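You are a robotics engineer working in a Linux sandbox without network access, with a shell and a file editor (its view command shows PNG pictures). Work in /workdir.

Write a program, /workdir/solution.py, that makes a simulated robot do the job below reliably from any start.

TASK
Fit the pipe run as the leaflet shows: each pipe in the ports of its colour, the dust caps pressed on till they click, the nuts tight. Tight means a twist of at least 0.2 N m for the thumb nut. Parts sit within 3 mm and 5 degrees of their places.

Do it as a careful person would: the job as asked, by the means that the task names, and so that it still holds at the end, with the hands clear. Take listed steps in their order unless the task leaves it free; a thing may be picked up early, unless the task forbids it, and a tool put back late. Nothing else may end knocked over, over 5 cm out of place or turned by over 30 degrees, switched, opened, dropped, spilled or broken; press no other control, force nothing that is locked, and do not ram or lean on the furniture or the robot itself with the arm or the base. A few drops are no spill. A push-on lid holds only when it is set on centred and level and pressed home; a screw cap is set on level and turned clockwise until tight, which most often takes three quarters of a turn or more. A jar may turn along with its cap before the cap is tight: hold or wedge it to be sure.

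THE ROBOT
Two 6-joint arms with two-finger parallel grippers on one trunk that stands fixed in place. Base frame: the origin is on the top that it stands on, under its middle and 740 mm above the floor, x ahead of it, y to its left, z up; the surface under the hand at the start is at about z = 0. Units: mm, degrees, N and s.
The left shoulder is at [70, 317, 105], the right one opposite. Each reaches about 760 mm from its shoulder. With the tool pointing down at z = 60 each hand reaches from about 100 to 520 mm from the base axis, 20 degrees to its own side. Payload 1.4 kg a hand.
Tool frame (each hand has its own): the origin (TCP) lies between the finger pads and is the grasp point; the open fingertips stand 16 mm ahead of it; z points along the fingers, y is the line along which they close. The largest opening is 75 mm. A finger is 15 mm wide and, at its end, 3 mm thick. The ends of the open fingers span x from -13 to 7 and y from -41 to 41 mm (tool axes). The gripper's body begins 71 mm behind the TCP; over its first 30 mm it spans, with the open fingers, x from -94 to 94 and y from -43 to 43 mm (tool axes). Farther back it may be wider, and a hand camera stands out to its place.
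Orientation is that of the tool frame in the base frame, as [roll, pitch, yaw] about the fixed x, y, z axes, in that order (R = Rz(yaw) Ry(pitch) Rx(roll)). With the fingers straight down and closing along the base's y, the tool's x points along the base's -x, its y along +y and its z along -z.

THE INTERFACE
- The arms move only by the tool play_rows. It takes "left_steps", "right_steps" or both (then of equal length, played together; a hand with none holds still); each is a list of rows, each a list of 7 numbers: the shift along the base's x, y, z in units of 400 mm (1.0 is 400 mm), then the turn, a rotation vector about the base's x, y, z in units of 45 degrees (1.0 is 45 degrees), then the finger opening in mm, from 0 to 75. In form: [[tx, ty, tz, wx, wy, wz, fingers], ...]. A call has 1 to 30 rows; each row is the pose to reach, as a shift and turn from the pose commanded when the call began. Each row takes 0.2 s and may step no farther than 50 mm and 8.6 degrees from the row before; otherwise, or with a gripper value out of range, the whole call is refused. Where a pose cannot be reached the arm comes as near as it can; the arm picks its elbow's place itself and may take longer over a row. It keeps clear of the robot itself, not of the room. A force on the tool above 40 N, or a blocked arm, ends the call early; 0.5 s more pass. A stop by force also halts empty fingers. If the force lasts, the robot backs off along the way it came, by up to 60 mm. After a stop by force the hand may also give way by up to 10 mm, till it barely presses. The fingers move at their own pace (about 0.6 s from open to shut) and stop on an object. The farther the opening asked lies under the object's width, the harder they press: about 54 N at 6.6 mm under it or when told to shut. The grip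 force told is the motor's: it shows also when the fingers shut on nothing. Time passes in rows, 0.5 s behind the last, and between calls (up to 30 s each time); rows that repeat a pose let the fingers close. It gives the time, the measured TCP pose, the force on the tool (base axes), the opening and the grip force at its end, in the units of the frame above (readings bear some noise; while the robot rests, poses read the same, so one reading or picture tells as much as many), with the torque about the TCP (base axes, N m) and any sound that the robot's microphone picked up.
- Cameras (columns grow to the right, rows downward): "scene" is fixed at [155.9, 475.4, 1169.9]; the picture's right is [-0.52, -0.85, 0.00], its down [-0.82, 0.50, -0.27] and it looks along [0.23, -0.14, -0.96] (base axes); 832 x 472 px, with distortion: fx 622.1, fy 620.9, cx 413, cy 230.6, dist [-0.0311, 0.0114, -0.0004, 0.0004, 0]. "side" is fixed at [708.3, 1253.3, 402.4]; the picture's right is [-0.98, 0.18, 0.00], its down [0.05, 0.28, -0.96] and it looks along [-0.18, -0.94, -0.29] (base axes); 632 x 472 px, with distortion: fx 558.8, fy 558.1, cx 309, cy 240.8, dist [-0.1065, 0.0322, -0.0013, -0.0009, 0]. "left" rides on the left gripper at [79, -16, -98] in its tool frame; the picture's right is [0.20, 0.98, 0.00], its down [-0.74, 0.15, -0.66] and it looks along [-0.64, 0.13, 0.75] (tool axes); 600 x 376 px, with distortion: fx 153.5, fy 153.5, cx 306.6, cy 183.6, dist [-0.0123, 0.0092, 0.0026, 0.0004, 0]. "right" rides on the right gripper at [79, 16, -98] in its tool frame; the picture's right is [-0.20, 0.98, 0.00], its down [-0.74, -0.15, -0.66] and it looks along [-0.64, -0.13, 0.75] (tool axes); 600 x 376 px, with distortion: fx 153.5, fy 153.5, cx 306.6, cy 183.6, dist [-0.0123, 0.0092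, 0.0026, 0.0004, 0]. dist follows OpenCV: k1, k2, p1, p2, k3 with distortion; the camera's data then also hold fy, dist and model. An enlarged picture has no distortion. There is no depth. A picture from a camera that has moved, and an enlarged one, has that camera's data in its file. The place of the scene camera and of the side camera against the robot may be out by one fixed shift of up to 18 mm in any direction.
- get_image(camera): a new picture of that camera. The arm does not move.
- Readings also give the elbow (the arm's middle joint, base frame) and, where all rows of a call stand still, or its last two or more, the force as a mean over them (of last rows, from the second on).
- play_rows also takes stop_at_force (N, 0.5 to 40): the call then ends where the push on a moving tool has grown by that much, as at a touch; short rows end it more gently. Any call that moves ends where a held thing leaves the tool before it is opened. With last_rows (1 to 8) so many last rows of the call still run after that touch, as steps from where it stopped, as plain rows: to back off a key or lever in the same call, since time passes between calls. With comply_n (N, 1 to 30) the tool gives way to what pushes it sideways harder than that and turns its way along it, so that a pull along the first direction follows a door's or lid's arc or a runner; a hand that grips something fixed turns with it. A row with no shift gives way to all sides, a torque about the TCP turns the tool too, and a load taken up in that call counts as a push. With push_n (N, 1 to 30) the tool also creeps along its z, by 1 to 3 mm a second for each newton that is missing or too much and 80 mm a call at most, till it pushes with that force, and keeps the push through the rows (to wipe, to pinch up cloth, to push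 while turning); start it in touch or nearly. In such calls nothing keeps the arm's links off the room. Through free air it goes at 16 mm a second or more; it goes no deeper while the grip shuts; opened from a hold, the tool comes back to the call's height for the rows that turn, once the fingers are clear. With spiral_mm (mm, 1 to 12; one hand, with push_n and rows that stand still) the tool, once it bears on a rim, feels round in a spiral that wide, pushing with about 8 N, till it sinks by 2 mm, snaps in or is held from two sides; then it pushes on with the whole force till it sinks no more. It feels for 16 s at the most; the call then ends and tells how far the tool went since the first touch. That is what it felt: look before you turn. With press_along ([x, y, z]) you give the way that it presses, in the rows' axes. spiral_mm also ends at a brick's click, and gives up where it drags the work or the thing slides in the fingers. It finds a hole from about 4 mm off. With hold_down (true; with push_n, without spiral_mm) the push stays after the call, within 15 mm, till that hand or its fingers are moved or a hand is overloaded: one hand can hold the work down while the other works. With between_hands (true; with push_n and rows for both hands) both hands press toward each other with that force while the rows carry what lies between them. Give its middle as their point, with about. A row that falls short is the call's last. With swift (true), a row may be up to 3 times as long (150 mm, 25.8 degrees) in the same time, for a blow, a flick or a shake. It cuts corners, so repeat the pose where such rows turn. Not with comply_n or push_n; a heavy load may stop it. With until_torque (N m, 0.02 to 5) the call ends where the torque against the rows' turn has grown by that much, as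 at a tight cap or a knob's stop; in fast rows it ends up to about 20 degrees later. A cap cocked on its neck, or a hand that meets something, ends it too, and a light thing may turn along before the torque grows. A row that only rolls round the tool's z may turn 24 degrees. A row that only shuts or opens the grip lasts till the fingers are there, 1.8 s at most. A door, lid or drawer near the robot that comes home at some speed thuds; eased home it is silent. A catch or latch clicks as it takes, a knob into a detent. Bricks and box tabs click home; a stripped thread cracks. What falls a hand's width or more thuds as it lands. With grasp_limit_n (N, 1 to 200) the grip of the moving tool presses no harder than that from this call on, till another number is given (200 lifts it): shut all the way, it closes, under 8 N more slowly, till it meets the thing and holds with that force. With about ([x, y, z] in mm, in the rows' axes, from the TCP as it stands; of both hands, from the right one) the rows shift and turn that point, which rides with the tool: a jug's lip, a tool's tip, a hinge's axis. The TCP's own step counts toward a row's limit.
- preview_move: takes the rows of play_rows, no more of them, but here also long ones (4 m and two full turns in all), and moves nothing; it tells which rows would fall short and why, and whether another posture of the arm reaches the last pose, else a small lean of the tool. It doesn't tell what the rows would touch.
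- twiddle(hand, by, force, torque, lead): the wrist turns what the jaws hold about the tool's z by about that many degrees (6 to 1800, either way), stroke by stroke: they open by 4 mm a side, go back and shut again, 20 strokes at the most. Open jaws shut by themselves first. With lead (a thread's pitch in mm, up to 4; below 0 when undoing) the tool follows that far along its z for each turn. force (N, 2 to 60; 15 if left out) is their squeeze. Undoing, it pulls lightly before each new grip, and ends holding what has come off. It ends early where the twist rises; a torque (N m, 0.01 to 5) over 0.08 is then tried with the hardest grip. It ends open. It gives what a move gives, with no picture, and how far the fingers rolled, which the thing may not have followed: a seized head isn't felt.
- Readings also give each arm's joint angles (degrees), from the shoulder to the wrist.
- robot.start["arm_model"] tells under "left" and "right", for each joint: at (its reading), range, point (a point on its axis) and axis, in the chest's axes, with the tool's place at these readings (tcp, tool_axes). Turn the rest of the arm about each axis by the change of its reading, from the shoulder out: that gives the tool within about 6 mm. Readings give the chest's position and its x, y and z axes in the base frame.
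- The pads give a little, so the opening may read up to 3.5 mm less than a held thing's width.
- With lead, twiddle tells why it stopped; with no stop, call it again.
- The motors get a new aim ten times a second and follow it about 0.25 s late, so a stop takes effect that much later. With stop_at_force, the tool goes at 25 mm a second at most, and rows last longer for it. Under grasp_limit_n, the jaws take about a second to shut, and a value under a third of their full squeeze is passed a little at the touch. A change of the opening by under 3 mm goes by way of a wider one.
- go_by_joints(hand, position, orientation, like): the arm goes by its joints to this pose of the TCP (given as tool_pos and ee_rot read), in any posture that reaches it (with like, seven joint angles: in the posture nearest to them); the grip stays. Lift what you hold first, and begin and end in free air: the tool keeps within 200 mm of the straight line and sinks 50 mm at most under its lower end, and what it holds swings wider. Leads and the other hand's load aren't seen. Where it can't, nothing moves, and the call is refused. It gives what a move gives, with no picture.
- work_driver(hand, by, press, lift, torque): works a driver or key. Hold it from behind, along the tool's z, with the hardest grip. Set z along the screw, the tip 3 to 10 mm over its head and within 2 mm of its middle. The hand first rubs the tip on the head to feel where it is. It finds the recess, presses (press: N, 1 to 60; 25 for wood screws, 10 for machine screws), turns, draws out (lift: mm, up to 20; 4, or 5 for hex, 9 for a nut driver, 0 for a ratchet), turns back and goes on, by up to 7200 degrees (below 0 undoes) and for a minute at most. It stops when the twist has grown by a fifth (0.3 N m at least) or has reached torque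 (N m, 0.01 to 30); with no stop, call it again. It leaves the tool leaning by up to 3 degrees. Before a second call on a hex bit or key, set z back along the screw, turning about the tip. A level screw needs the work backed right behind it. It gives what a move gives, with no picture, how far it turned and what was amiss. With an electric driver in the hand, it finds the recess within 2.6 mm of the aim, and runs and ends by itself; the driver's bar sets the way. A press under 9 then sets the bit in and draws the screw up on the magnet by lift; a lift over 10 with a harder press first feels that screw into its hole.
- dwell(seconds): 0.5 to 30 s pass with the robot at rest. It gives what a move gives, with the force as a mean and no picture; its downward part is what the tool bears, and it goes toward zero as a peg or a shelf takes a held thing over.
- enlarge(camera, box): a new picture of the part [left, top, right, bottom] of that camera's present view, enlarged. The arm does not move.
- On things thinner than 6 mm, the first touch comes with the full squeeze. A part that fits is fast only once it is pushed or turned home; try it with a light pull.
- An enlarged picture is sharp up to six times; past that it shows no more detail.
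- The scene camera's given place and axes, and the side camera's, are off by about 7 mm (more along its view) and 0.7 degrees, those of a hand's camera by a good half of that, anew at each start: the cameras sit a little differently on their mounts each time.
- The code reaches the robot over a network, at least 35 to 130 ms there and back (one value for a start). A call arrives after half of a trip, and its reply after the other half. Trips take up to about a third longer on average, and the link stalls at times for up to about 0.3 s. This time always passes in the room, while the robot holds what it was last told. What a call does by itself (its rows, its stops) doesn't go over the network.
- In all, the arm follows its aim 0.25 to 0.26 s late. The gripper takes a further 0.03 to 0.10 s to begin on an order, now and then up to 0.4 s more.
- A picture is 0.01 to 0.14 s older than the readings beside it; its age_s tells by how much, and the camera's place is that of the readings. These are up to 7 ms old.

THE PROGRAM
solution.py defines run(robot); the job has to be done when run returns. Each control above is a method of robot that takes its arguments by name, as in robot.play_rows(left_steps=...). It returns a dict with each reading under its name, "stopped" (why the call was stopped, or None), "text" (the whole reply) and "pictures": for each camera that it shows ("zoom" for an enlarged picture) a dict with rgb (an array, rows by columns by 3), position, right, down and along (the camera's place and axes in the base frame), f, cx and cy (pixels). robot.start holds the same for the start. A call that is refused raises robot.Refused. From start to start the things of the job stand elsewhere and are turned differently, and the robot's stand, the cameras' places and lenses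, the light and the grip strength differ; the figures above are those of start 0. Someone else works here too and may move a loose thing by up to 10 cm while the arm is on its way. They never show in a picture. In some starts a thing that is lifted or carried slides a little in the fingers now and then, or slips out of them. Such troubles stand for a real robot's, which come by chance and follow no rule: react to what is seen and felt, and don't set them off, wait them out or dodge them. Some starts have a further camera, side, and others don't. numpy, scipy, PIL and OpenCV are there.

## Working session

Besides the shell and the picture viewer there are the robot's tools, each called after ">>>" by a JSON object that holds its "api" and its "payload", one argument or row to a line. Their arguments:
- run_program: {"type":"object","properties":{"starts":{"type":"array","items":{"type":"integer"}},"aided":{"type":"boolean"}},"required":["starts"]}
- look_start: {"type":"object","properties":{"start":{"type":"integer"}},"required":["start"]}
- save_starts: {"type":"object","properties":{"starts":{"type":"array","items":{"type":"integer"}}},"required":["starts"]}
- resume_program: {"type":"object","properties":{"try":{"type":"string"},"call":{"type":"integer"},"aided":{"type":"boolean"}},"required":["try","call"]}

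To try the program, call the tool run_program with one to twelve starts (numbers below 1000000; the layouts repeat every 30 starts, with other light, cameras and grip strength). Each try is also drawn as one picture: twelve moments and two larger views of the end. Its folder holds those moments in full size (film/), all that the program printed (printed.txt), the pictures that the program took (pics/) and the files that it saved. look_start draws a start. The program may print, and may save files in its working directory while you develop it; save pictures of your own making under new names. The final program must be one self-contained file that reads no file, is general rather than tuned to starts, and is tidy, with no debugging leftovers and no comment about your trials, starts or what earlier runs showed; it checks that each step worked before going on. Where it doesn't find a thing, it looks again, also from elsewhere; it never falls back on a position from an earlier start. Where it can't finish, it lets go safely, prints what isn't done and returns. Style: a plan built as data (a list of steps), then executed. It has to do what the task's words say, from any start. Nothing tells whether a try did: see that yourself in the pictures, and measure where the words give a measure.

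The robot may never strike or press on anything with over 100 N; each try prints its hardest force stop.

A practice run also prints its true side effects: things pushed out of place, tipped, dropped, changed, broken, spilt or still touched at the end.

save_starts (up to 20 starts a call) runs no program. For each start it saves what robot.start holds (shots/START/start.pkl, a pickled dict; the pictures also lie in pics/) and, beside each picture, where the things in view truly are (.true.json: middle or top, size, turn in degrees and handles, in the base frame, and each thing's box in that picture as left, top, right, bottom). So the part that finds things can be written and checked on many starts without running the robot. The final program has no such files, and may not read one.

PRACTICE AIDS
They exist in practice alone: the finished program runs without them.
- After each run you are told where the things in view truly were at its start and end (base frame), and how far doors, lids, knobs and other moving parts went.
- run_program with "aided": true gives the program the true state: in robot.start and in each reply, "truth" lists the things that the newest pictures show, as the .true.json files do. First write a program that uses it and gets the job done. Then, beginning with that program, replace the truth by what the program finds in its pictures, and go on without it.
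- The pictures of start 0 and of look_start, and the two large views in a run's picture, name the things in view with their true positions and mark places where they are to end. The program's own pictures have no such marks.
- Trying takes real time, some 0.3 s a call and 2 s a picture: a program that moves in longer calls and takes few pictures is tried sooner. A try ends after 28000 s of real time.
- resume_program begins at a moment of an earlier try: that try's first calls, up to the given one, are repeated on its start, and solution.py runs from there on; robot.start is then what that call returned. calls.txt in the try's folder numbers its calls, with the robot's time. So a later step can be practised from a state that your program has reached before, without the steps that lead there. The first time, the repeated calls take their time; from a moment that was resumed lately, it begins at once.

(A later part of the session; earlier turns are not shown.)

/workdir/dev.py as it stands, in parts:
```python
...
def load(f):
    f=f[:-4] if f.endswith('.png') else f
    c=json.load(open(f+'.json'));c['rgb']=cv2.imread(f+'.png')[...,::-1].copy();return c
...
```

```bash
cd /workdir && cat src/f_arm.py && python3 t32.py 023_start93 401 412 | cut -c1-260
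```

```text
# ---------------------------------------------------------------- driving an arm

IDLE_LAG, LAG_PER_LOAD = np.array([0.47, 0.42, 0.5, 0.68, 0.58, 0.62]), np.array([0, 0.08, 0.085, 0.15, 0.9, 0])
LAG_BIAS = np.array([0, -0.13, -0.13, 0, 0, 0])
GEAR_PLAY = np.array([0.18, 0.05, 0.02, 0.05, 0.08, 0.05])
JOINT_SPRING = np.radians([80.0, 80.0, 80.0, 25.0, 10.0, 10.0])
HOME = np.array([0.0, -35.0, 110.0, 80.0, 0.0, 0.0])
REST_POSTURES = [np.array([-8.0, 105.0, 80.0, 0.0, 0.0]), HOME[1:]]
OPEN, STRETCHED = 75.0, 32.0
FAST, SLOW, CREEP = 36.0, 14.0, 6.0


class Trouble(Exception):
    """A step did not go as planned."""


class Slipped(Trouble):
    """A move ended because the held thing did not follow the fingers."""


def friction_lag(q, way):
    """How far each joint trails its aim while it turns this way (from -1 to 1)."""
    return LAG_BIAS + way * (IDLE_LAG + LAG_PER_LOAD * np.abs(weight_torques(q)))


class Arm:
    """Moves one arm along paths of joint readings, with commands that lead each joint by its friction's lag."""

    def __init__(self, robot, hand):
        self.robot, self.hand = robot, hand
        self.terms, self.parent, self.gain = ARM_TERMS.copy(), None, np.ones(3)
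        self.lens = Picture(robot.start["pictures"][hand])
        self.q = self.aim = self.rest = joints_of(hand, robot.start[hand + "_joint angles"])
        self.grip, self.sounds, self.bad_postures = OPEN, [], []
        self.read(robot.start)
        self.last_look = self.where()

    def where(self, q=None):
        """The true pose of the tool, as far as it is known."""
        q = self.q if q is None else q
        before, behind = arm_ends(self.hand, self.terms)
        return before @ forward(self.hand, q + joint_errors(q, self.terms)) @ behind

    def camera(self, q=None):
        mount = self.terms[MOUNT]
        return self.where(q) @ shifted(camera_mount(self.hand), mount[:3]) @ pose(R=turn(mount[3:]))

    def joints(self, T):
        """The readings at which the tool truly has this pose, or each of a stack of poses."""
        before, behind = arm_ends(self.hand, self.terms)
        q = inverse(self.hand, inv(before) @ T @ inv(behind))
        return q - joint_errors(q - joint_errors(q, self.terms), self.terms)

    def nearest(self, T, q):
        """Readings near q and within the joints' range that bring the tool to this place, turned as nearly right as may be."""
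        exact = self.joints(T)
        if (exact > JOINT_LOW).all() and (exact < JOINT_HIGH).all():
            return exact
        best = least_squares(lambda q: nudge_of(inv(T) @ self.where(q)) * (1, 1, 1, 0.2, 0.2, 0.2),
                             np.clip(q, JOINT_LOW + 1, JOINT_HIGH - 1), bounds=(JOINT_LOW + 0.5, JOINT_HIGH - 0.5), max_nfev=20)
        if np.linalg.norm(best.fun) > 2.5:
            raise Trouble(f"the {self.hand} arm cannot go straight on")
        return best.x

    def link_balls(self, q):
        """Balls along the upper arm (the first four), the forearm and the wrist with its motor."""
        _, places, axes = chain(self.hand, q)
        places[5] += MOTOR_OUT * axes[4]
        _, shoulder, elbow, knuckle, wrist, motor = place(arm_ends(self.hand, self.terms)[0], places)
        balls = [(*(shoulder + share * (elbow - shoulder)), 42) for share in (0.2, 0.4, 0.6, 0.8)]
        balls += [(*(elbow + share * (knuckle - elbow)), 52 if share in (0, 1) else 42) for share in (0, 0.25, 0.5, 0.75, 1)]
        return np.array(balls + [(*wrist, 42), (*motor, 48)])

    def solids(self, q=None):
        """The arm as a list of (solids, pose), for what it hides."""
        q = self.q if q is None else q
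        _, (foot, shoulder, elbow, knuckle, wrist, _), axes = chain(self.hand, q)
        links = [Rod(shoulder, elbow, 40), Rod(elbow, knuckle, 40), Rod(knuckle, wrist, 36), Rod(wrist, wrist + 1.6 * MOTOR_OUT * axes[4], 36)]
        x, y, _ = foot
        stand = [box((x - 38, x + 38), (y - 102, y + 102), (0, 4)), post(x, y, 0, 65, 40), post(x, y, 65, 150, 56)]
        return [(links + stand, arm_ends(self.hand, self.terms)[0]), (gripper_solids(self.width), self.where(q))]

    def read(self, reply):
        name = self.hand + "_"
        turned = Rotation.from_euler("xyz", reply[name + "ee_rot"], degrees=True).as_matrix()
        motors = joints_of(self.hand, reply[name + "joint angles"])
        again = inverse(self.hand, pose(reply[name + "tool_pos"], turned))
        if np.abs(again - motors).max() < 0.4:
            motors = (motors + again) / 2
        self.q = np.clip(self.q, motors - GEAR_PLAY, motors + GEAR_PLAY)
        self.width, self.squeeze = max(0.0, reply[name + "grip_width"]), reply[name + "grasp_force"]
        self.moment = np.array(reply[name + "moment"])
        self.force = np.array(reply[name + "force"])  #dbg
        self.sounds += [line for line in reply.get("text", "").splitlines() if line.startswith("heard")]

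    def anchor(self):
        """Makes sure of the commanded pose, from which all rows count, by commanding the present one outright."""
        aim = np.clip(self.q, JOINT_LOW + 1, JOINT_HIGH - 1)
        T = forward(self.hand, aim)
        angles = Rotation.from_matrix(T[:3, :3]).as_euler("xyz", degrees=True)
        try:
            reply = self.robot.go_by_joints(hand=self.hand, position=list(T[:3, 3]), orientation=list(angles))
        except self.robot.Refused:
            dbg("ANCHOR REFUSED", traceback.format_exc()[-200:])  #dbg
            return
        before = self.q  #dbg
        self.aim = aim
        self.read(reply)
        dbg("anchor", reply["stopped"], self.q - before) if reply["stopped"] or np.abs(self.q - before).max() > 0.6 else 0  #dbg

    def play(self, aims):
        """Commands these joint angles one after another. A nearly stretched arm is given more time to settle."""
        aims = [np.clip(aim, JOINT_LOW, JOINT_HIGH) for aim in aims]
        aims += aims[-1:] * 5 * int(min(self.q[2], aims[-1][2]) < STRETCHED)
        while aims:
            aims = [q for a, b in zip([self.aim] + aims, aims) for q in self.rows_between(a, b, 46.0, 8.3)]
            origin, rows = forward(self.hand, self.aim), []
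            for aim in aims[:30]:
                T = forward(self.hand, aim)
                rows.append([*(T[:3, 3] - origin[:3, 3]) / 400, *turn_of(T[:3, :3] @ origin[:3, :3].T) / 45, self.grip])
            try:
                reply = self.robot.play_rows(**{self.hand + "_steps": rows})
            except self.robot.Refused as refusal:
                raise Trouble(f"a move of the {self.hand} arm was refused: {refusal}") from None
            self.aim, aims = aim, aims[30:]
            self.read(reply)
            dbg_play(self, reply)  #dbg
            if reply["stopped"] or "out of reach" in reply["text"]:
                dbg("STOPPED", reply["stopped"], self.force, self.width, [l[-110:] for l in reply["text"].splitlines() if "out of reach" in l])  #dbg
                self.aim = self.q
                self.anchor()
                why = reply["stopped"] or "would meet" in reply["text"] and "it came too near the robot itself"
                if why:
                    raise (Slipped if "left the tool" in why else Trouble)(f"the {self.hand} arm was stopped: {why}")

    def rows_between(self, a, b, stride, swing):
        """Even steps from a to b, none of which shifts the tool by more than stride or turns it by more than swing."""
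        rates = np.array([jacobian(self.hand, q) @ (b - a) for q in (a, (a + b) / 2, b)])
        shift, turned = (np.linalg.norm(part, axis=1).max() for part in (rates[:, :3], rates[:, 3:]))
        count = int(max(1, np.ceil(max(shift / stride, turned / swing, np.abs(b - a).max() / swing))))
        return [a + (b - a) * (k + 1) / count for k in range(count)]

    def follow(self, path, stride=FAST, swing=None):
        """Goes through the joint readings of path, by at most stride mm and swing degrees a row."""
        aims, last, lead = [], self.q, self.eased(0.9)
        for point in path:
            moving = np.abs(point - last) > 0.12
            lead = np.where(moving, friction_lag(point, np.sign(point - last)), lead)
            point = np.where(moving, point, last)
            aims += [q + lead for q in self.rows_between(last, point, stride, swing or min(7.0, stride / 3))]
            aims += aims[-1:] * (stride > 20)
            self.q, last = np.where(np.abs(point - last) > 1, point - lead, self.q), point
        self.play(aims + aims[-1:])
        if stride > 20:
            self.anchor()
            if np.abs(self.q - last).max() > 8:
                raise Trouble(f"the {self.hand} arm fell short")

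    def eased(self, share):
        """The joints' present lag, cut down to this share of what friction can hold."""
        return np.clip(self.aim - self.q, friction_lag(self.q, -share), friction_lag(self.q, share))

    def glide(self, *poses, stride=SLOW):
        """Takes the tool along straight lines through these poses."""
        path = [self.q]
        for start, end in zip((self.where(),) + poses, poses):
            way = nudge_of(inv(start) @ end)
            count = int(np.linalg.norm(way[:3]) / 18) + 1
            for k in range(count):
                path.append(self.nearest(start @ nudge(way * (k + 1) / count), path[-1]))
        self.follow(path[1:], stride)

    def draw_back(self, by):
        """Takes the tool back along its fingers, or else upward."""
        try:
            self.glide(backed(self.where(), by))
        except Trouble:
            self.glide(raised(self.where(), by))

    def trim(self, change):
        """Turns the joints by these small angles, and eases the pull on those that are to stay."""
        lag, way = self.aim - self.q, np.sign(change)
        lead = np.where(way * lag > way * friction_lag(self.q, 0.6 * way), lag, friction_lag(self.q, 0.75 * way))
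        aim = self.q + np.where(np.abs(change) > 0.04, change + lead, self.eased(0.6))
        self.play([(self.aim + 2 * aim) / 3, aim, aim])

    def lead_for(self, push=0.0, twist=0.0):
        """How far each joint's aim must lead for the tool to push down (N) and to twist clockwise (N m) that hard."""
        rates = jacobian(self.hand, self.q)
        return -(np.degrees(rates[2]) / 1000 * push + rates[5] * twist) / JOINT_SPRING

    def bear(self, push=0.0, twist=0.0):
        """Pushes and twists from where the tool is, on top of what the joints' friction takes."""
        lead = self.lead_for(push, twist)
        aim = self.q + lead + friction_lag(self.q, 0.8 * np.clip(lead / 0.4, -1, 1))
        self.play([(2 * self.aim + aim) / 3, (self.aim + 2 * aim) / 3, aim, aim])

    def push(self):
        """About how hard the tool pushes down, by how far the shoulder trails its aim."""
        return (self.aim - self.q - friction_lag(self.q, 1.0))[1] / self.lead_for(1.0)[1]

    def twist(self):
        """About how hard the tool twists clockwise: the lesser of the torque read and of what the last joint's lag tells."""
        by_lag = (self.aim - self.q - friction_lag(self.q, -1.0))[5] / self.lead_for(0.0, 1.0)[5]
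        return min(by_lag, -self.moment @ self.where()[:3, 2])

        self.grip = float(np.clip(opening, 0, OPEN))
        self.play([self.aim] * 3)

    def picture(self, window=(0, 0, 600, 376)):
        picture = Picture(self.robot.enlarge(camera=self.hand, box=[int(v) for v in window])["pictures"]["zoom"])
        dbg_picture(picture)  #dbg
        return picture

    def window(self, points, margin=6.0):
        """The part of the camera's view that holds those of these points that it can see."""
        uv = self.lens.pixels(place(inv(self.camera()), points))
        uv = uv[self.lens.inside(uv, -10)]
        if not len(uv):
            raise Trouble(f"the {self.hand} camera cannot see the place")
        low, high, size = uv.min(0) - margin, uv.max(0) + margin, self.lens.size
        extent = size * np.clip(((high - low) / size).max(), 1 / 6, 1)
        corner = np.clip((low + high - extent) / 2, 0, size - extent)
        return np.r_[corner, corner + extent].round()
402 528.2 l [ 298.3 -196.5   78.1] w 20.9 0.0 F [ 6.7 -9.7  2.8] lag [-0.5 -1.9  0.8 -1.   0.5  0.6] ["left joints allow a turn about the tool's z of: [90.0, -140.0]"]
403 529.4 l [ 299.4 -198.8   84.7] w 20.9 0.2 F [ 6.3 -9.5  2.9] lag [-0.3 -1.7  0.3 -0.6 -0.7  0.6] ["left joints allow a turn about the tool's z of: [90.0, -140.0]"]
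404 530.9 l [ 298.5 -208.3   68.3] w 20.9 0.0 F [-6.8 11.6 -2.8] lag [-0.5  1.3 -0.9 -1.  -0.7  0.6] ["left joints allow a turn about the tool's z of: [90.0, -140.0]"]
405 532.1 l [ 299.7 -210.6   69.5] w 20.9 0.0 F [-3.   4.6 -0.9] lag [-0.3  1.6 -0.7 -0.5 -0.7  0.4] ["left joints allow a turn about the tool's z of: [90.0, -140.0]"]
406 533.3 l [ 298.9 -208.9   64.3] w 20.9 0.1 F [-5.4  8.7 -2.2] lag [-0.3  1.4 -0.7  0.7 -0.4  0.6] ["left joints allow a turn about the tool's z of: [90.0, -140.0]"]
407 534.5 l [ 299.9 -211.1   76.5] w 20.9 0.0 F [-0.9  0.7 -0.9] lag [-0.3 -1.3  1.7 -0.7 -0.4  0.7] ["left joints allow a turn about the tool's z of: [90.0, -140.0]"]
408 535.7 l [ 298.6 -208.5   71.1] w 20.9 0.1 F [ 0.  -0.6  2. ] lag [-0.3  1.9 -0.3  1.1 -0.4  0.7] ["left joints allow a turn about the tool's z of: [90.0, -140.0]"]
409 536.8 l [ 298.5 -207.8   56.3] w 20.9 0.1 F [-3.7  7.3 -0.8] lag [-0.3  0.9 -0.4 -0.6 -0.6 -0.4] ["left joints allow a turn about the tool's z of: [90.0, -140.0]"]
411 538.3 l [ 298.5 -207.8   56.2] w 26.9 0.0 F [-4.2  7.4 -2. ] lag [-0.3  0.9 -0.4 -0.6 -0.6 -0.4] ["left joints allow a turn about the tool's z of: [90.0, -140.0]"]
412 539.5 l [ 299.4 -193.9   81.5] w 26.9 0.2 F [ 2.6 -6.5  0.5] lag [ 0.4 -1.9  1.9  0.2 -0.8 -0.4] ["left joints allow a turn about the tool's z of: [90.0, -140.0]"]
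```

```bash
cd /workdir && grep -h "TROUBLE" runs/023_start*/log.txt | cut -c1-160; for s in 98 107; do echo == $s; grep "SEATED" runs/023_start$s/log.txt | cut -c1-80; done; cat t32.py
```

```text
[102 145s] TROUBLE Lost the dust cap is not where it was
[276 379s] TROUBLE Trouble the left arm was stopped: it came too near the robot itself
[132 234s] TROUBLE Lost the dust cap is not where it was
[283 488s] TROUBLE Lost the dust cap is not where it was
[409 537s] TROUBLE Trouble something is in the way of the fingers at the yellow pipe
[1099 1814s] TROUBLE Trouble the right arm was stopped: it came too near the robot itself
[121 208s] TROUBLE Lost the dust cap is not where it was
[1118 1870s] TROUBLE Trouble the left arm was stopped: it came too near the robot itself
[138 197s] TROUBLE Lost the dust cap is not where it was
[278 392s] TROUBLE Lost the black block is not where it was
== 98
[131 178s] SEATED dust cap [-0.18]
[210 329s] SEATED dust cap [-0.17]
[251 381s] SEATED dust cap [0.98]
[293 441s] SEATED dust cap [-1.11]
[334 502s] SEATED black block [-2.08 -0.95]
[376 557s] SEATED black block [-1.35 -0.4 ]
[421 615s] SEATED yellow pipe [ 0.37 -0.21]
[466 670s] SEATED blue pipe [ 2.08 -0.44]
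[483 690s] SEATED blue pipe [ 2.13 -1.2 ]
[530 747s] SEATED red pipe [ 0.23 -0.64]
[575 805s] SEATED brown block [-0.   -1.06]
[611 852s] SEATED brown block [-0.11  0.38]
[656 908s] SEATED purple pipe [ 1.27 -0.1 ]
[707 969s] SEATED green pipe [ 0.28 -0.73]
[749 1026s] SEATED cream block [-0.21 -0.03]
[789 1072s] SEATED cream block [0.37 0.27]
[898 1340s] SEATED thumb nut [-0.13]
[1002 1601s] SEATED thumb nut [0.69]
[1117 1876s] SEATED thumb nut [-1.1]
[1234 2152s] SEATED thumb nut [-1.55]
== 107
[117 146s] SEATED dust cap [-0.41]
[157 200s] SEATED dust cap [-0.2]
[205 273s] SEATED dust cap [-0.13]
[247 328s] SEATED dust cap [-0.07]
[287 382s] SEATED black block [-0.47 -0.03]
[355 472s] SEATED black block [-1.28 -0.61]
[400 530s] SEATED yellow pipe [-0.55 -0.27]
[444 581s] SEATED blue pipe [ 2.05 -0.3 ]
[459 598s] SEATED blue pipe [3.14 0.16]
[472 612s] SEATED blue pipe [ 2.46 -0.37]
[515 662s] SEATED red pipe [ 1.1  -0.23]
[559 715s] SEATED brown block [0.57 0.54]
[631 821s] SEATED brown block [0.14 0.11]
[669 864s] SEATED purple pipe [ 0.57 -0.32]
[710 911s] SEATED green pipe [-0.28 -0.14]
[748 960s] SEATED cream block [0.71 0.5 ]
[788 1007s] SEATED cream block [0.64 0.07]
[900 1274s] SEATED thumb nut [0.61]
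[1022 1544s] SEATED thumb nut [0.02]
[1129 1801s] SEATED thumb nut [0.17]
[1232 2050s] SEATED thumb nut [0.6]
import pickle,sys,numpy as np
np.set_printoptions(precision=1,suppress=True,linewidth=200)
r=sys.argv[1];a,b=int(sys.argv[2]),int(sys.argv[3])
L=pickle.load(open(f'runs/{r}/log.pkl','rb'))
for p in L['plays']:
    if a<=p['call']<=b:
        t=[l for l in p['text'].splitlines() if not l.startswith(('left_','right_','t:','chest'))]
        print(p['call'],p['t'],p['h'][0],p['T'][:3,3],'w',p['width'],p['squeeze'],'F',p['force'],'lag',p['aim']-p['q'],t)
```

```bash
cd /workdir && cat > t68.py <<'E'
import pickle,sys,numpy as np
np.set_printoptions(precision=2,suppress=True,linewidth=200)
r=sys.argv[1];a,b=int(sys.argv[2]),int(sys.argv[3])
L=pickle.load(open(f'runs/{r}/log.pkl','rb'))
pq=pa=None
for p in L['plays']:
    if a<=p['call']<=b:
        if pq is not None: print(p['call'],'q',p['q'],'daim',p['aim']-pa,'dq',p['q']-pq,'z %.1f'%p['T'][2,3])
        pq,pa=p['q'],p['aim']
E
python3 t68.py 023_start93 377 412; sed -n 1,240p src/h_plan.py
```

```text
380 q [-60.69  52.59  41.08  55.61 -18.69 -21.77] daim [ 0.16 -0.4   0.   -0.54 -1.29 -1.  ] dq [ 0.   -0.23  0.39 -0.18  0.   -0.13] z 77.4
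381 q [-60.69  52.47  40.96  55.57 -18.69 -21.94] daim [ 0.   -0.37  0.   -0.27 -0.04 -0.15] dq [ 0.   -0.12 -0.12 -0.04  0.   -0.17] z 79.2
382 q [-60.69  52.4   40.4   55.53 -18.69 -22.05] daim [ 0.   -0.19  0.   -0.16 -0.04  0.22] dq [ 0.   -0.07 -0.55 -0.04  0.   -0.11] z 83.1
383 q [-60.72  52.68  40.04  56.32 -18.69 -22.05] daim [0.   3.53 0.   1.86 0.24 0.86] dq [-0.02  0.28 -0.37  0.79  0.    0.  ] z 81.5
384 q [-60.72  53.    40.25  56.19 -18.69 -21.91] daim [ 0.    0.   -0.25 -0.96  0.    0.13] dq [-0.01  0.31  0.21 -0.12  0.    0.14] z 77.5
385 q [-60.72  53.    40.25  56.18 -18.69 -21.91] daim [ 0.   -1.9   0.   -0.27  0.   -0.21] dq [ 0.    0.    0.   -0.01  0.    0.  ] z 77.5
386 q [-60.72  53.09  40.23  55.8  -18.69 -21.91] daim [ 0.    2.7   0.   -0.43  0.    0.  ] dq [ 0.    0.1  -0.02 -0.38  0.    0.  ] z 77.3
387 q [-60.72  53.17  40.42  55.56 -18.69 -21.91] daim [ 0.    0.19  0.   -0.05  0.    0.  ] dq [ 0.    0.08  0.2  -0.24  0.    0.  ] z 75.8
388 q [-60.72  53.17  40.58  55.47 -18.69 -21.91] daim [0.   0.18 0.   0.34 0.   0.  ] dq [ 0.    0.    0.16 -0.08  0.    0.  ] z 75.0
389 q [-60.72  53.17  40.58  55.47 -18.69 -21.91] daim [ 0.    0.19  0.   -0.25  0.    0.  ] dq [0. 0. 0. 0. 0. 0.] z 75.0
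390 q [-60.72  53.35  40.88  55.28 -18.69 -21.89] daim [ 0.    0.19  0.   -0.05  0.    0.  ] dq [ 0.    0.18  0.3  -0.2   0.    0.02] z 71.8
391 q [-60.72  53.45  40.87  55.28 -18.69 -21.89] daim [ 0.    0.2   0.   -0.17  0.    0.  ] dq [ 0.    0.1  -0.01  0.    0.    0.  ] z 70.9
392 q [-60.72  53.51  40.83  55.2  -18.69 -21.88] daim [ 0.   0.2  0.  -0.2  0.   0. ] dq [-0.    0.06 -0.05 -0.07  0.    0.01] z 70.7
393 q [-60.74  53.77  40.88  55.1  -18.69 -21.85] daim [ 0.    0.19  0.   -0.1   0.    0.  ] dq [-0.01  0.26  0.05 -0.1   0.    0.03] z 68.0
395 q [-60.74  54.07  41.06  54.98 -18.68 -21.88] daim [ 0.24  0.43  1.76  2.01  1.58 -0.43] dq [ 0.    0.3   0.18 -0.12  0.01 -0.03] z 64.4
396 q [-60.74  54.14  41.49  54.72 -18.57 -21.88] daim [ 0.    1.47  0.89  0.44  0.57 -0.15] dq [ 0.    0.07  0.43 -0.26  0.1   0.  ] z 61.6
397 q [-60.74  53.61  42.25  54.21 -18.63 -21.88] daim [ 0.   -3.4  -1.79 -2.04 -1.6   0.24] dq [ 0.   -0.53  0.76 -0.51 -0.06  0.  ] z 62.9
398 q [-60.74  53.61  42.1   54.21 -18.63 -21.88] daim [0. 0. 0. 0. 0. 0.] dq [ 0.    0.   -0.15  0.   -0.01  0.  ] z 63.8
399 q [-59.75  49.57  44.06  56.32 -19.13 -22.92] daim [ 1.3  -5.72  3.13  2.81 -1.17 -1.38] dq [ 0.98 -4.04  1.96  2.12 -0.49 -1.04] z 87.9
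402 q [-60.29  48.83  47.78  52.86 -18.29 -22.52] daim [-1.31 -1.35  4.05 -5.68  1.97  1.36] dq [-0.54 -0.74  3.72 -3.47  0.83  0.4 ] z 78.1
403 q [-60.29  48.13  47.92  52.15 -18.29 -22.44] daim [ 0.18 -0.46 -0.29 -0.3  -1.24  0.08] dq [ 0.   -0.7   0.15 -0.71  0.    0.08] z 84.7
404 q [-60.83  51.12  46.14  51.24 -18.29 -21.99] daim [-0.73  5.94 -3.   -1.29  0.07  0.41] dq [-0.54  2.99 -1.78 -0.91  0.    0.45] z 68.3
405 q [-60.83  51.13  46.09  50.62 -18.29 -21.99] daim [ 0.19  0.28  0.16 -0.15 -0.04 -0.21] dq [ 0.    0.01 -0.05 -0.62  0.    0.  ] z 69.5
406 q [-60.83  51.62  46.08  51.02 -18.29 -21.99] daim [0.   0.3  0.   1.63 0.26 0.23] dq [ 0.    0.49 -0.01  0.4   0.    0.  ] z 64.3
407 q [-60.83  51.58  43.67  52.53 -18.29 -21.99] daim [ 0.   -2.73  0.    0.12  0.    0.05] dq [ 0.   -0.04 -2.41  1.51  0.    0.  ] z 76.5
408 q [-60.83  51.66  44.46  52.57 -18.29 -21.95] daim [ 0.    3.25 -1.28  1.82  0.    0.09] dq [0.   0.09 0.79 0.04 0.   0.04] z 71.1
409 q [-60.83  53.2   44.54  52.42 -18.29 -22.05] daim [ 0.    0.56  0.   -1.83 -0.15 -1.25] dq [ 0.    1.54  0.07 -0.15  0.   -0.1 ] z 56.3
411 q [-60.83  53.22  44.54  52.42 -18.29 -22.05] daim [0. 0. 0. 0. 0. 0.] dq [0.   0.02 0.   0.   0.   0.  ] z 56.2
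412 q [-59.98  49.72  45.16  55.51 -18.63 -23.03] daim [ 1.56 -6.25  2.9   3.85 -0.51 -0.92] dq [ 0.85 -3.5   0.62  3.1  -0.34 -0.99] z 81.5


# ---------------------------------------------------------------- choosing how to take a thing and where to put it

LOOK_FROM, LOOK_CLOSE, LIFT, HOVER = 50.0, 20.0, 28.0, 18.0
LONGEST_STROKE, STROKE_STEP = 195.0, 7.5


class Holds:
    """Every way in which one arm could hold a thing at some poses: a cost, with extra added, for each pose and each grip.

    The hand must be able to go up by rise, to draw back by back and to turn the thing by rolls.
    Whether there is room for that is checked only on demand."""

    def __init__(self, space, grips, poses, extra=0.0, rise=LIFT, back=LOOK_FROM, rolls=()):
        self.space, self.grips, self.poses, self.moves = space, grips, poses, (rise, back, rolls)
        self.cost = extra + np.zeros((len(poses), len(grips.poses)))
        self.checked = np.zeros(self.cost.shape, bool)
        at = np.nonzero(np.isfinite(self.cost))
        tools, corners = poses[at[0]] @ grips.poses[at[1]], space.corners
        clear = (tools[:, 2, :3] @ corners[:, :3].T + tools[:, 2, 3:] - corners[:, 3]).min(1) > -1
        self.cost[at[0][~clear], at[1][~clear]] = np.inf
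        at, tools = (at[0][clear], at[1][clear]), tools[clear]
        joints = self.stages(*at)
        room, steady = joint_room(joints).min(0), np.abs(joints - joints[0]).max((0, -1)) < 90
        reach = np.linalg.norm(tools[:, :2, 3] - arm_foot(space.arm.hand)[:2], axis=-1)
        cost = np.maximum(0, 12 - room) / 4 + (reach / 400) ** 2 + np.maximum(0, 180 - reach) / 15 + np.abs(joints[0, :, 5]) / 200
        for q in space.arm.bad_postures:
            apart = np.abs(joints - q).max(-1).min(0)
            cost += 6 * (apart < 10) + 4 * (apart < 18)
        self.cost[at] += np.where((room > 1.5) & steady, cost, np.inf)

    def stages(self, pose_index, grip_index):
        """The readings that the arm goes through with these holds."""
        (rise, back, rolls), T, held = self.moves, self.poses[pose_index], self.grips.poses[grip_index]
        tool = T @ held
        stages = [tool, backed(tool, back / 2), backed(tool, back), raised(tool, rise / 2), raised(tool, rise)]
        return self.space.arm.joints(np.array(stages + [T @ flat_pose(0, 0, 0, roll) @ held for roll in rolls]))

    def check(self, grip_index):
        """Adds the cost of a tight fit to the best pose for this grip, and tells whether that had been done before."""
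        at = self.cost[:, grip_index].argmin(), grip_index
        if self.checked[at]:
            return True
        self.checked[at], least = True, np.inf
        for q in self.stages(*at):
            fingers, bulk, floor = self.space.gaps(q)
            least = min(least, fingers, bulk, 3 * floor)
            if min(fingers, bulk) < 0.5:
                self.cost[at] = np.inf
                break
        self.cost[at] += 0.7 * max(0.0, 7 - least)
        return False


class Carry:
    """The cheapest way, if under limit, for one arm to take a thing with one of some holds and to leave it with another."""

    def __init__(self, thing, start, end, limit=np.inf):
        self.thing, self.arm, self.grips, self.cost = thing, start.space.arm, start.grips, np.inf
        total = self.grips.costs + start.cost.min(0) + end.cost.min(0)
        while total.min() < limit:
            best = total.argmin()
            if start.check(best) and end.check(best):
                self.cost, self.grip = total[best], self.grips.poses[best]
                self.turn = thing.kind.turns[start.cost[:, best].argmin()]
                self.goal = end.poses[end.cost[:, best].argmin()]
                return
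            total[best] = self.grips.costs[best] + start.cost[:, best].min() + end.cost[:, best].min()


def free_spots(space, fixture, kind, count):
    """Some upright poses on the bench with room all round, each with a cost for a part that may fall or roll there."""
    chance, found = np.random.default_rng(count), []
    points = place(fixture.where(), np.c_[BENCH_AREA, np.zeros(len(BENCH_AREA))])
    reach = np.min([np.linalg.norm(points - arm_foot(hand), axis=1) for hand in SIDE], 0)
    points = points[(reach > 170) & (reach < 470) & (points[:, 0] > 60) & (BENCH_AREA[:, 1] > -270)]
    for x, y, _ in points[chance.integers(len(points), size=8 * count)]:
        T = flat_pose(x, y, kind.stand, chance.uniform(0, 180))
        gap = space.obstacles.gap(place_balls(T, kind.balls), 80.0) if len(found) < count else 0.0
        if gap > 18:
            found.append((T, (80 - gap) / 8))
    return sorted(found, key=lambda spot: spot[1])


def spot_for_held(scene, fixture, thing, width):
    """The best pose on the bench at which the arm can let the thing go, held as it is."""
    kind, grips = thing.kind, Grips(width, LET_GO, [(inv(thing.pose), 0.0)])
    space, best, least = Space(scene, thing.parent, grips.opening, (thing,)), None, np.inf
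    for T, cramped in free_spots(space, fixture, kind, 120):
        way = np.linalg.norm(T[:3, 3] - thing.where()[:3, 3]) / 200
        holds = Holds(space, grips, T @ kind.drops, kind.drop_costs[:, None] + way + cramped / 2)
        while holds.cost.min() < least:
            if holds.check(0):
                best, least = holds.poses[holds.cost.argmin()], holds.cost.min()
    if best is None:
        raise Trouble(f"no room to set the {kind.name} down")
    return best


class Planner:
    """Finds the best way to bring one thing to its seat, or with no seat out of the way, as if some others were gone."""

    def __init__(self, scene, fixture, thing, caution, seat=None, without=()):
        self.scene, self.fixture, self.thing, self.kind, self.seat = scene, fixture, thing, thing.kind, seat
        self.caution = caution
        self.spaces = lru_cache(lambda opening: [Space(scene, arm, opening, (thing, *without), None, caution) for arm in scene.arms])
        self.neighbours = [t for t in scene.things if t.parent is None and t not in (fixture, thing, *without)]
        self.upright = np.where(self.kind.drop_costs < SPRAWL_COST, self.kind.drop_costs, np.inf)
        self.starts = self.holds_at(thing.where(), self.kind.families)
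        self.ends = seat and [Holds(space, self.kind.grips, fixture.where() @ seat.pose @ self.kind.turns,
                                    np.where(self.kind.square, 0, np.inf), seat.rise + HOVER, LIFT, seat.rolls)
                              for space in self.spaces(self.kind.width + 2 * LET_GO)]
        self.direct = seat and self.cheapest(self.starts, self.ends)

    def holds_at(self, T, families):
        """The holds of each arm, first those of the first family."""
        return [Holds(space, grips, T @ self.kind.turns) for grips in families for space in self.spaces(grips.opening)]

    def cheapest(self, starts, ends, limit=np.inf):
        return min((Carry(self.thing, start, end, limit) for start, end in zip(starts, ends)), key=lambda carry: carry.cost)

    def to_spot(self, all_starts, T, extra, limit):
        """The cheapest carry from these holds to a free spot, if under limit, with an extra cost for each way to let go there."""
        best = None
        for start in all_starts:
            wanted = extra[:, None] + start.grips.costs + start.cost.min(0) < limit
            if wanted.any():
                end = Holds(start.space, start.grips, T @ self.kind.drops, np.where(wanted, extra[:, None], np.inf))
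                carry = Carry(self.thing, start, end, limit)
                if carry.cost < limit:
                    best, limit = carry, carry.cost
        return best

    def onward(self, T, carry, limit):
        """What it costs to go on from this spot after a carry to it: to the seat, or first to turn the thing further up."""
        if tilt_of(carry.goal) > 45:
            better = np.where(self.kind.drop_costs < SPRAWL_COST * round(tilt_of(carry.goal) / 90), self.kind.drop_costs, np.inf)
            carry = self.to_spot(self.holds_at(self.kind.tipped(carry.goal), self.kind.families[1:]), T, better, limit)
            return carry.cost if carry else np.inf
        between = self.holds_at(T, [self.kind.grips])
        return self.cheapest(between, self.ends or between, limit).cost

    def relay(self):
        """The first carry of a way over a free spot, or None where that is no better than going straight."""
        first, limit = None, self.direct.cost - 7 if self.seat else np.inf
        if limit < 4 or np.isinf(self.cheapest(self.starts, self.starts).cost):
            return None
        for count, extra in ((60, self.upright), (180, self.upright), (120, self.kind.drop_costs)):
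            for T, cramped in free_spots(self.starts[0].space, self.fixture, self.kind, count):
                there = self.to_spot(self.starts, T, extra + cramped * ((extra > 0) | (self.seat is None)), limit - 2)
                total = there.cost + self.onward(T, there, limit - there.cost) if there else np.inf
                if total < limit:
                    first, limit = there, total
            if np.isfinite(limit):
                break
        return first

    def near(self, thing):
        """How near another thing lies to the way that this one goes up from where it is and down onto its seat."""
        way = [raised(self.thing.where(), by) for by in (20, 35, 50)]
        way += [raised(self.fixture.where() @ self.seat.pose, by) for by in np.linspace(0, self.seat.rise + HOVER, 8)]
        balls = np.vstack([place_balls(T, self.kind.balls) for T in way])
        return Obstacles([(thing.kind.solids, thing.where(), 0.0)]).gap(balls, 150.0)

    def hardship(self):
        """The cost of the easiest hold where the thing lies and of that at its seat; endless if the thing itself has no room."""
        if any(self.near(thing) < 1.5 for thing in self.neighbours):
            return np.inf
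        return (self.cheapest(self.starts, self.starts).cost + self.cheapest(self.ends, self.ends).cost) / 2

    def clearing(self):
        """A carry that takes a neighbour out of the way, or None where that would not make things much easier."""
        def without(*others):
            return Planner(self.scene, self.fixture, self.thing, self.caution, self.seat, others).hardship()
        hardship = self.hardship()
        near = sorted((thing for thing in self.neighbours if self.near(thing) < 130), key=self.near)
        if hardship > 9 and near and without(*near) < hardship - 6:
            for thing in sorted(near, key=without):
                carry = Planner(self.scene, self.fixture, thing, self.caution).relay()
                if carry:
                    return carry
        return None


def best_carry(scene, fixture, things, seat):
    """The carry to do now for the sake of one of these things, and whether it ends at the seat."""
    for caution in CAUTIONS:
        for planner in sorted((Planner(scene, fixture, thing, caution, seat) for thing in things), key=lambda p: p.direct.cost):
            first = planner.clearing() or planner.relay()
            dbg("plan", planner.kind.name, CAUTIONS.index(caution), "direct", planner.direct.arm.hand, planner.direct.cost, "first", first and (first.thing.kind.name, first.arm.hand, first.cost))  #dbg
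            if first or np.isfinite(planner.direct.cost):
                return first or planner.direct, first is None
    raise Trouble(f"no way found to bring the {things[0].kind.name} to its place")


def best_stroke(space, kind, centre):
    """The tool's poses along the longest clockwise stroke, leaning little, that turns a nut at this pose, and its worth."""
    circle, best, most = centre @ np.array([flat_pose(0, 0, 0, -yaw) for yaw in np.arange(0, 360, STROKE_STEP)]), None, 0.0
    for grip_pose, cost in sorted(zip(kind.grips.poses, kind.grips.costs), key=lambda each: each[1]):
        if most >= LONGEST_STROKE / (1 + cost / 3):
            break
        joints = space.arm.joints(circle @ grip_pose)
        free = np.array([joint_room(q) > 5 and space.gaps(q).min() > 3 for q in joints])
        onward = free & np.roll(free, -1) & (np.abs(np.roll(joints, -1, 0) - joints).max(1) < 20)
        behind = space.arm.joints(backed(circle @ grip_pose, LIFT))
        for first in np.nonzero(joint_room(behind) > 2)[0]:
            steps = min(np.argmin(np.r_[np.roll(onward, -first), False]), int(LONGEST_STROKE / STROKE_STEP))
            if steps * STROKE_STEP / (1 + cost / 3) > most and space.gaps(behind[first]).min() > 3:
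                best, most = np.roll(circle, -first, 0)[:steps + 1] @ grip_pose, steps * STROKE_STEP / (1 + cost / 3)
    return best, most


class Seat:
    """Where a part ends up on the base plate, from how far above that it is guided, and what turns it needs room for."""

    def __init__(self, part, x, y, z, yaw, top, rolls=()):
        self.kind, self.pose, self.rolls = KINDS[part], flat_pose(x, y, z, yaw), rolls
        self.rise = top - place(self.pose, self.kind.tips)[0, 2]


BLOCK_SEAT = {"black": PEDESTAL_TOP, "brown": PEDESTAL_TOP + 18, "cream": PEDESTAL_TOP + 42}
NUT_SEAT = BLOCK_SEAT["cream"] + BLOCK_HEIGHT["cream"]
CORNERS = [(-1, 1), (1, 1), (-1, -1), (1, -1)]


def cap_seats():
    return [Seat("cap", sx * NIPPLE[0], sy * NIPPLE[1], PORT_TOP, 0, NIPPLE_TOP) for sx, sy in CORNERS]


def block_seats(colour):
    return [Seat(colour, x, 0, BLOCK_SEAT[colour], 90, STUD_TOP) for x in (-STUD[0], STUD[0])]


def pipe_seats(*colours):
    return [Seat(c, 0, PORTS[c][1], PORT_FLOOR + pipe_height(c), 0, PORT_TOP) for c in colours]


def nut_seats():
    return [Seat("nut", sx * STUD[0], sy * STUD[1], NUT_SEAT, 0, STUD_TOP, (-30, -60)) for sx, sy in CORNERS]
```

```bash
cd /workdir && for f in $(grep -l "too near" runs/023_start*/log.txt); do echo "== $f"; grep -B7 -A6 "TROUBLE.*too near" $f | cut -c1-210; done; sed -n 120,227p src/g_seek.py
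```

```text
== runs/023_start103/log.txt
[269 370s] step 2.85 miss [ 1.47 -0.87  3.56] lag [ 0.16  0.51  0.33  2.38 -1.42  0.39] F [-0.4  0.9  0. ] push 1.31
[270 372s] step 1.56 miss [ 1.45 -1.1   2.19] lag [ 0.16  0.49  0.33  2.79 -1.58  0.2 ] F [1.  0.8 0.5] push 1.04
[271 373s] press 5 [ 1.5  -1.37  1.03] F [ 0.6 -0.7  5.9] push 2.74 []
[272 374s] press 9 [ 0.59 -1.34 -0.82] F [ 0.5 -1.2  9.7] push 5.23 []
[273 376s] press 13 [ 0.06 -0.95 -2.35] F [ 0.6 -1.1 14.2] push 11.92 []
[274 377s] press 18 [-0.28 -0.72 -3.46] F [-1.9 -2.2 21.7] push 17.14 []
[275 378s] STOPPED None [-4.2 -0.9 26.9] 16.50 ["hed as far as the arm can: row 3 (row 3: the arm would meet the robot's body; short by 5.0 mm and 1.0 degrees)"]
[276 379s] TROUBLE Trouble the left arm was stopped: it came too near the robot itself
[280 382s] hold across 0.26 sup 0.62 [-0.25  0.04 -0.18  0.02  0.59 -0.01] 
[280 382s] correct l dust cap pic [280] ok sup 0.65 n 46 moved [-0. -0.  0.  0.  0.  0.] at [237. 328.  64.]
[281 382s] hold across 1.41 sup 0.50 [-1.59 -0.11 -0.98 -0.15 10.94 -0.04] 
[281 382s] correct l dust cap pic [281] ok sup 0.65 n 45 moved [-0. -0.  0. -0.  0.  0.] at [237. 328.  64.]
[286 390s] hold across 1.05 sup 0.64 [-3.59 -0.1   0.06 -0.11  2.04  0.02] 
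[286 390s] correct l dust cap pic [286] ok sup 0.57 n 51 moved [ 0.  -0.  -0.  -0.  -0.1  0. ] at [273. 699.  25.]
== runs/023_start94/log.txt
[1085 1780s] carry thumb nut right 0 [ 0. 32.  0.] [ 4.77  0.   20.9 ] from [  25. -198.    0.] to [ 255. -263.    0.] tilt 0.00
[1092 1807s] correct r thumb nut pic [1092] ok sup 0.59 n 107 moved [-0.   1.2 -0.   0.  -0.   0. ] at [  25. -197.   -0.]
[1094 1808s] correct r thumb nut pic [1094] ok sup 0.54 n 120 moved [-0.3 -0.2 -0.2  0.  -0.   0. ] at [  25. -197.   -0.]
[1095 1810s] grasp miss [-1.   -0.42  1.37] push 3.44
[1096 1811s] grasp miss [-0.55 -0.35 -0.97] push -1.12
[1097 1813s] closed 25.90 60.30 off [ 0.77 -0.   -0.71 -0.   -0.47  0.  ]
[1098 1814s] STOPPED None [-0.6 -1.1 -3. ] 25.90 ["hed as far as the arm can: row 2 (row 2: the arm would meet the robot's body; short by 5.0 mm and 0.0 degrees)"]
[1099 1814s] TROUBLE Trouble the right arm was stopped: it came too near the robot itself
[1101 1814s] hold across 0.13 sup 0.48 [-0.08  0.06 -0.23 -0.01  0.4  -0.  ] 
[1101 1814s] correct r thumb nut pic [1101] ok sup 0.49 n 123 moved [ 0.   0.1 -0.1 -0.   0.1 -0. ] at [  24. -195.    3.]
[1102 1814s] hold across 0.13 sup 0.51 [-0.13  0.02 -0.03  0.01  0.32 -0.  ] 
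[1102 1814s] correct r thumb nut pic [1102] ok sup 0.50 n 122 moved [-0.  0.  0.  0.  0. -0.] at [  24. -196.    3.]
[1108 1830s] hold across 0.23 sup 0.65 [-0.36  0.38  2.7  -0.15 -0.32 -0.  ] 
[1108 1830s] correct r thumb nut pic [1108] ok sup 0.60 n 133 moved [-0.2  0.1  0.8 -0.1 -0.1 -0. ] at [ 236. -304.   29.]
== runs/023_start96/log.txt
[1111 1852s] correct l thumb nut pic [1111] ok sup 0.63 n 97 moved [-0.6  0.1  0.6  0.1 -0.3  0. ] at [247. 166.  99.]
[1111 1852s] SEATED thumb nut [0.55]
[1111 1852s] SNAP 18 thumb nut
[1111 1852s] plan thumb nut 0 direct left 13.16 first None
[1111 1852s] carry thumb nut left 0 [  0. -44.   0.] [-6.25  0.   21.37] from [  53. -168.    0.] to [247.  77.  98.] tilt 0.09
[1116 1867s] correct l thumb nut pic [1116] ok sup 0.70 n 96 moved [-1.4 -0.2  0.2 -0.   0.  -0. ] at [  51. -168.    0.]
[1117 1869s] STOPPED None [0.6 7.  0.6] 40.00 ["ed as far as the arm can: row 4 (row 4: the arm would meet the robot's body; short by 11.0 mm and 0.0 degrees)"]
[1118 1870s] TROUBLE Trouble the left arm was stopped: it came too near the robot itself
[1127 1895s] leads thumb nut 
[1132 1919s] leads thumb nut 
[1135 1923s] leads thumb nut 
[1138 1930s] leads thumb nut [  45. -168.]1.06
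[1153 1964s] evidence 0.57
[1153 1964s] anyhow 178/0.52/1 178/0.52/1 175/0.52/1 44/0.28/178 37/0.27/178
    _, T = max(legs, key=lambda each: each[0].count * (each[0].support - 0.15))
    return fit_body(views, kind.solids, T, spread_of(0.3, 0.3, 0.3, 0.5, 0.1, 0.1), start=T)


def fit_lump(traces, kind, poses):
    """Fits a cap, a nut or a block from each of some rough poses and also turned over, and gives the likeliest fit."""
    supports, spread = Obstacles([(solids, T, 0.0) for solids, T in traces[-1].others]), spread_about_middle(kind)

    def merit(fit):
        likely = 0.94 + 0.04 * is_steady(kind, fit.pose, supports) + 0.02 * (abs(wrap(tilt_of(fit.pose), 90)) < 8)
        return fit.count * (likely * fit.support - 0.2) if kind.lowest(fit.pose) > -7 else -np.inf
    poses = [each for T in poses for each in landings(kind, T, supports)]
    fits = sorted((fit_body(traces, kind.details, T, spread, tries=2) for T in poses), key=merit)[-3:]
    over = pose(kind.middle, turn((180, 0, 0))) @ pose(-kind.middle)
    poses = [fit.pose @ flip for fit in fits for flip in (np.eye(4), over)]
    fits = [fit_body(aligned(traces, kind.details, T), kind.details, T, spread, start=T) for T in poses]
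    dbg("anyhow", " ".join(f"{merit(f):.0f}/{f.support:.2f}/{tilt_of(f.pose):.0f}" for f in sorted(fits, key=merit)[::-1][:5]))  #dbg
    return max((fit for fit in fits if merit(fit) > 0), key=merit, default=None)


def fit_anyhow(traces, kind, at, radius):
    """The pose that the views show best for a part that lies any way up near this point, or None."""
    poses = rough_poses(traces, kind, at, radius) if traces else []
    return (fit_pipe if kind.stand else fit_lump)(traces, kind, poses) if poses else None


def settled(kind, T):
    """A part's pose as it rests, and whether that is flat on the bench. A round part's spin is dropped."""
    if kind.round:
        side = unit(np.cross(UP, T[:3, 2]) + (0.0, 1e-4, 0.0))
        T = pose(T[:3, 3], np.c_[np.cross(side, T[:3, 2]), side, T[:3, 2]])
    flat = kind.tipped(T)
    on_bench = np.linalg.norm(place(flat, kind.rim) - place(T, kind.rim), axis=1).max() < 4.5
    return (flat if on_bench else T), on_bench


class Seeker(Lookout):
    """Finds parts that have been dropped, knocked over or moved."""

    def trace(self, arm, picture, kind):
        screens = self.scene.robot_solids(arm) + [(LEAFLET.solids, self.leaflet.where())]
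        return dbg_trace(self, arm, Trace(picture, arm.camera(), self.scene.in_view(arm), screens, arm.gain, kind))  #dbg
        return Trace(picture, arm.camera(), self.scene.in_view(arm), screens, arm.gain, kind)

    def vantage_points(self, thing, at, radius):
        """An arm and four free postures in which its camera sees all within radius of a point, each from another side."""
        targets, best, most = at + np.c_[np.vstack([ring(3, 3), ring(0.5 * radius, 6)]), np.zeros(9)], (None, []), 0.0
        known = [(t.kind.solids, t.where()) for t in self.scene.things if t is not thing and t.kind is not ROOM]
        for arm in self.arms:
            space, to_tool, found = Space(self.scene, arm, arm.width), inv(arm.camera()) @ arm.where(), []
            for attempt in range(1500):
                R = turn(self.chance.uniform(0, 360) * UP) @ turn(self.chance.normal(0, (20, 20, 0))) @ TOOL_DOWN @ to_tool[:3, :3].T
                way = -R @ unit(arm.lens.rays(self.chance.uniform((130, 45), (470, 190)))[0])
                distance = self.chance.uniform(150, max(280, attempt / 2.5)) + radius / 2
                tool = pose(at + distance * way, R) @ to_tool
                q = arm.joints(tool)
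                if len(found) < 70 and way[2] > 0.5 - attempt / 1e4 and tool[2, 3] > at[2] + 75 and joint_room(q) > 5 and space.gap(q) > 18:
                    rays = targets - at - distance * way
                    depth = cast(known + self.scene.robot_solids(arm, q), at + distance * way, unit(rays))[0]
                    seen = np.mean(depth > np.linalg.norm(rays, axis=1) - 12)
                    found.append((q, way, seen ** 2 * np.exp(-((way[2] - 0.8) / 0.3) ** 2) / distance))
            if len(found) > 3:
                postures, ways, worths = (np.array(column) for column in zip(*found))
                chosen, total = [], 0.0
                for _ in range(4):
                    chosen.append(worths.argmax())
                    total += worths.max() * (1.0 if np.abs(arm.q - arm.rest).max() > 3 else 0.75)
                    worths = worths * np.minimum(np.linalg.norm(ways - ways[chosen[-1]], axis=1), 1.0)
                if total > most:
                    best, most = (arm, sorted(postures[chosen], key=lambda q: q[5])), total
        return best

    def circle(self, thing, at, radius):
        """Goes round a point. Gives the arm and a picture of all within radius of it, from each side."""
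        arm, postures = self.vantage_points(thing, at, radius)
        for _ in filter(lambda q: self.reaches(arm, q), postures):
            self.forget(thing)
            self.check_furniture(arm)
            yield arm, self.wide_view(arm, [arm.window(at + radius * np.c_[ring(1.0), np.tile((-0.2, 0.3), 6)])])

    def examine(self, thing, at):
        """Looks at a place from all round, and again at what seems to be the thing. Notes how it lies if it is there."""
        kind, radius, traces = thing.kind, 1.3 * thing.kind.high[0] + 28, []
        for least in (0.25, 0.44):
            traces += [self.trace(arm, picture, kind) for arm, (picture,) in self.circle(thing, at, radius)]
            fit = fit_anyhow(traces, kind, at, radius)
            dbg_examine(self, thing, traces, at, radius, fit)  #dbg
            if fit is None or fit.support < least or fit.count < 20 * len(traces):
                return False
            at = place(fit.pose, kind.middle)
        T, on_bench = settled(kind, fit.pose)
        self.scene.put(thing, T, None, kind.lying(T, spread_of(3, 3, 0.3, 0.3, 0.3, 3) if on_bench else spread_of(3, 3, 2, 2, 2, 3)))
        return True

    def seek(self, thing):
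        """Looks for a part around where it was last thought to be, and then all over the bench."""
        kind, tried, thing.examined = thing.kind, [], True
        last = np.r_[thing.where()[:2, 3], 15.0]
        for arm, pictures in itertools.chain(self.circle(thing, last, 170.0), self.scan(last, 250.0)):
            self.forget(thing)
            leads = [lead for picture in pictures for lead in self.trace(arm, picture, kind).leads() if self.on_bench(lead[0])]
            dbg("leads", kind.name, " ".join(f"{at[:2].round()}{size:.2f}" for at, size in leads))  #dbg
            for at, _ in sorted(leads, key=lambda lead: np.linalg.norm(lead[0] - last) / 150 + abs(np.log(lead[1])))[:2]:
                if len(tried) < 12 and all(np.linalg.norm(at - other) > 20 + kind.high[0] / 4 for other in tried):
                    tried.append(at)
                    if self.examine(thing, at):
                        return
        self.forget(thing)
```

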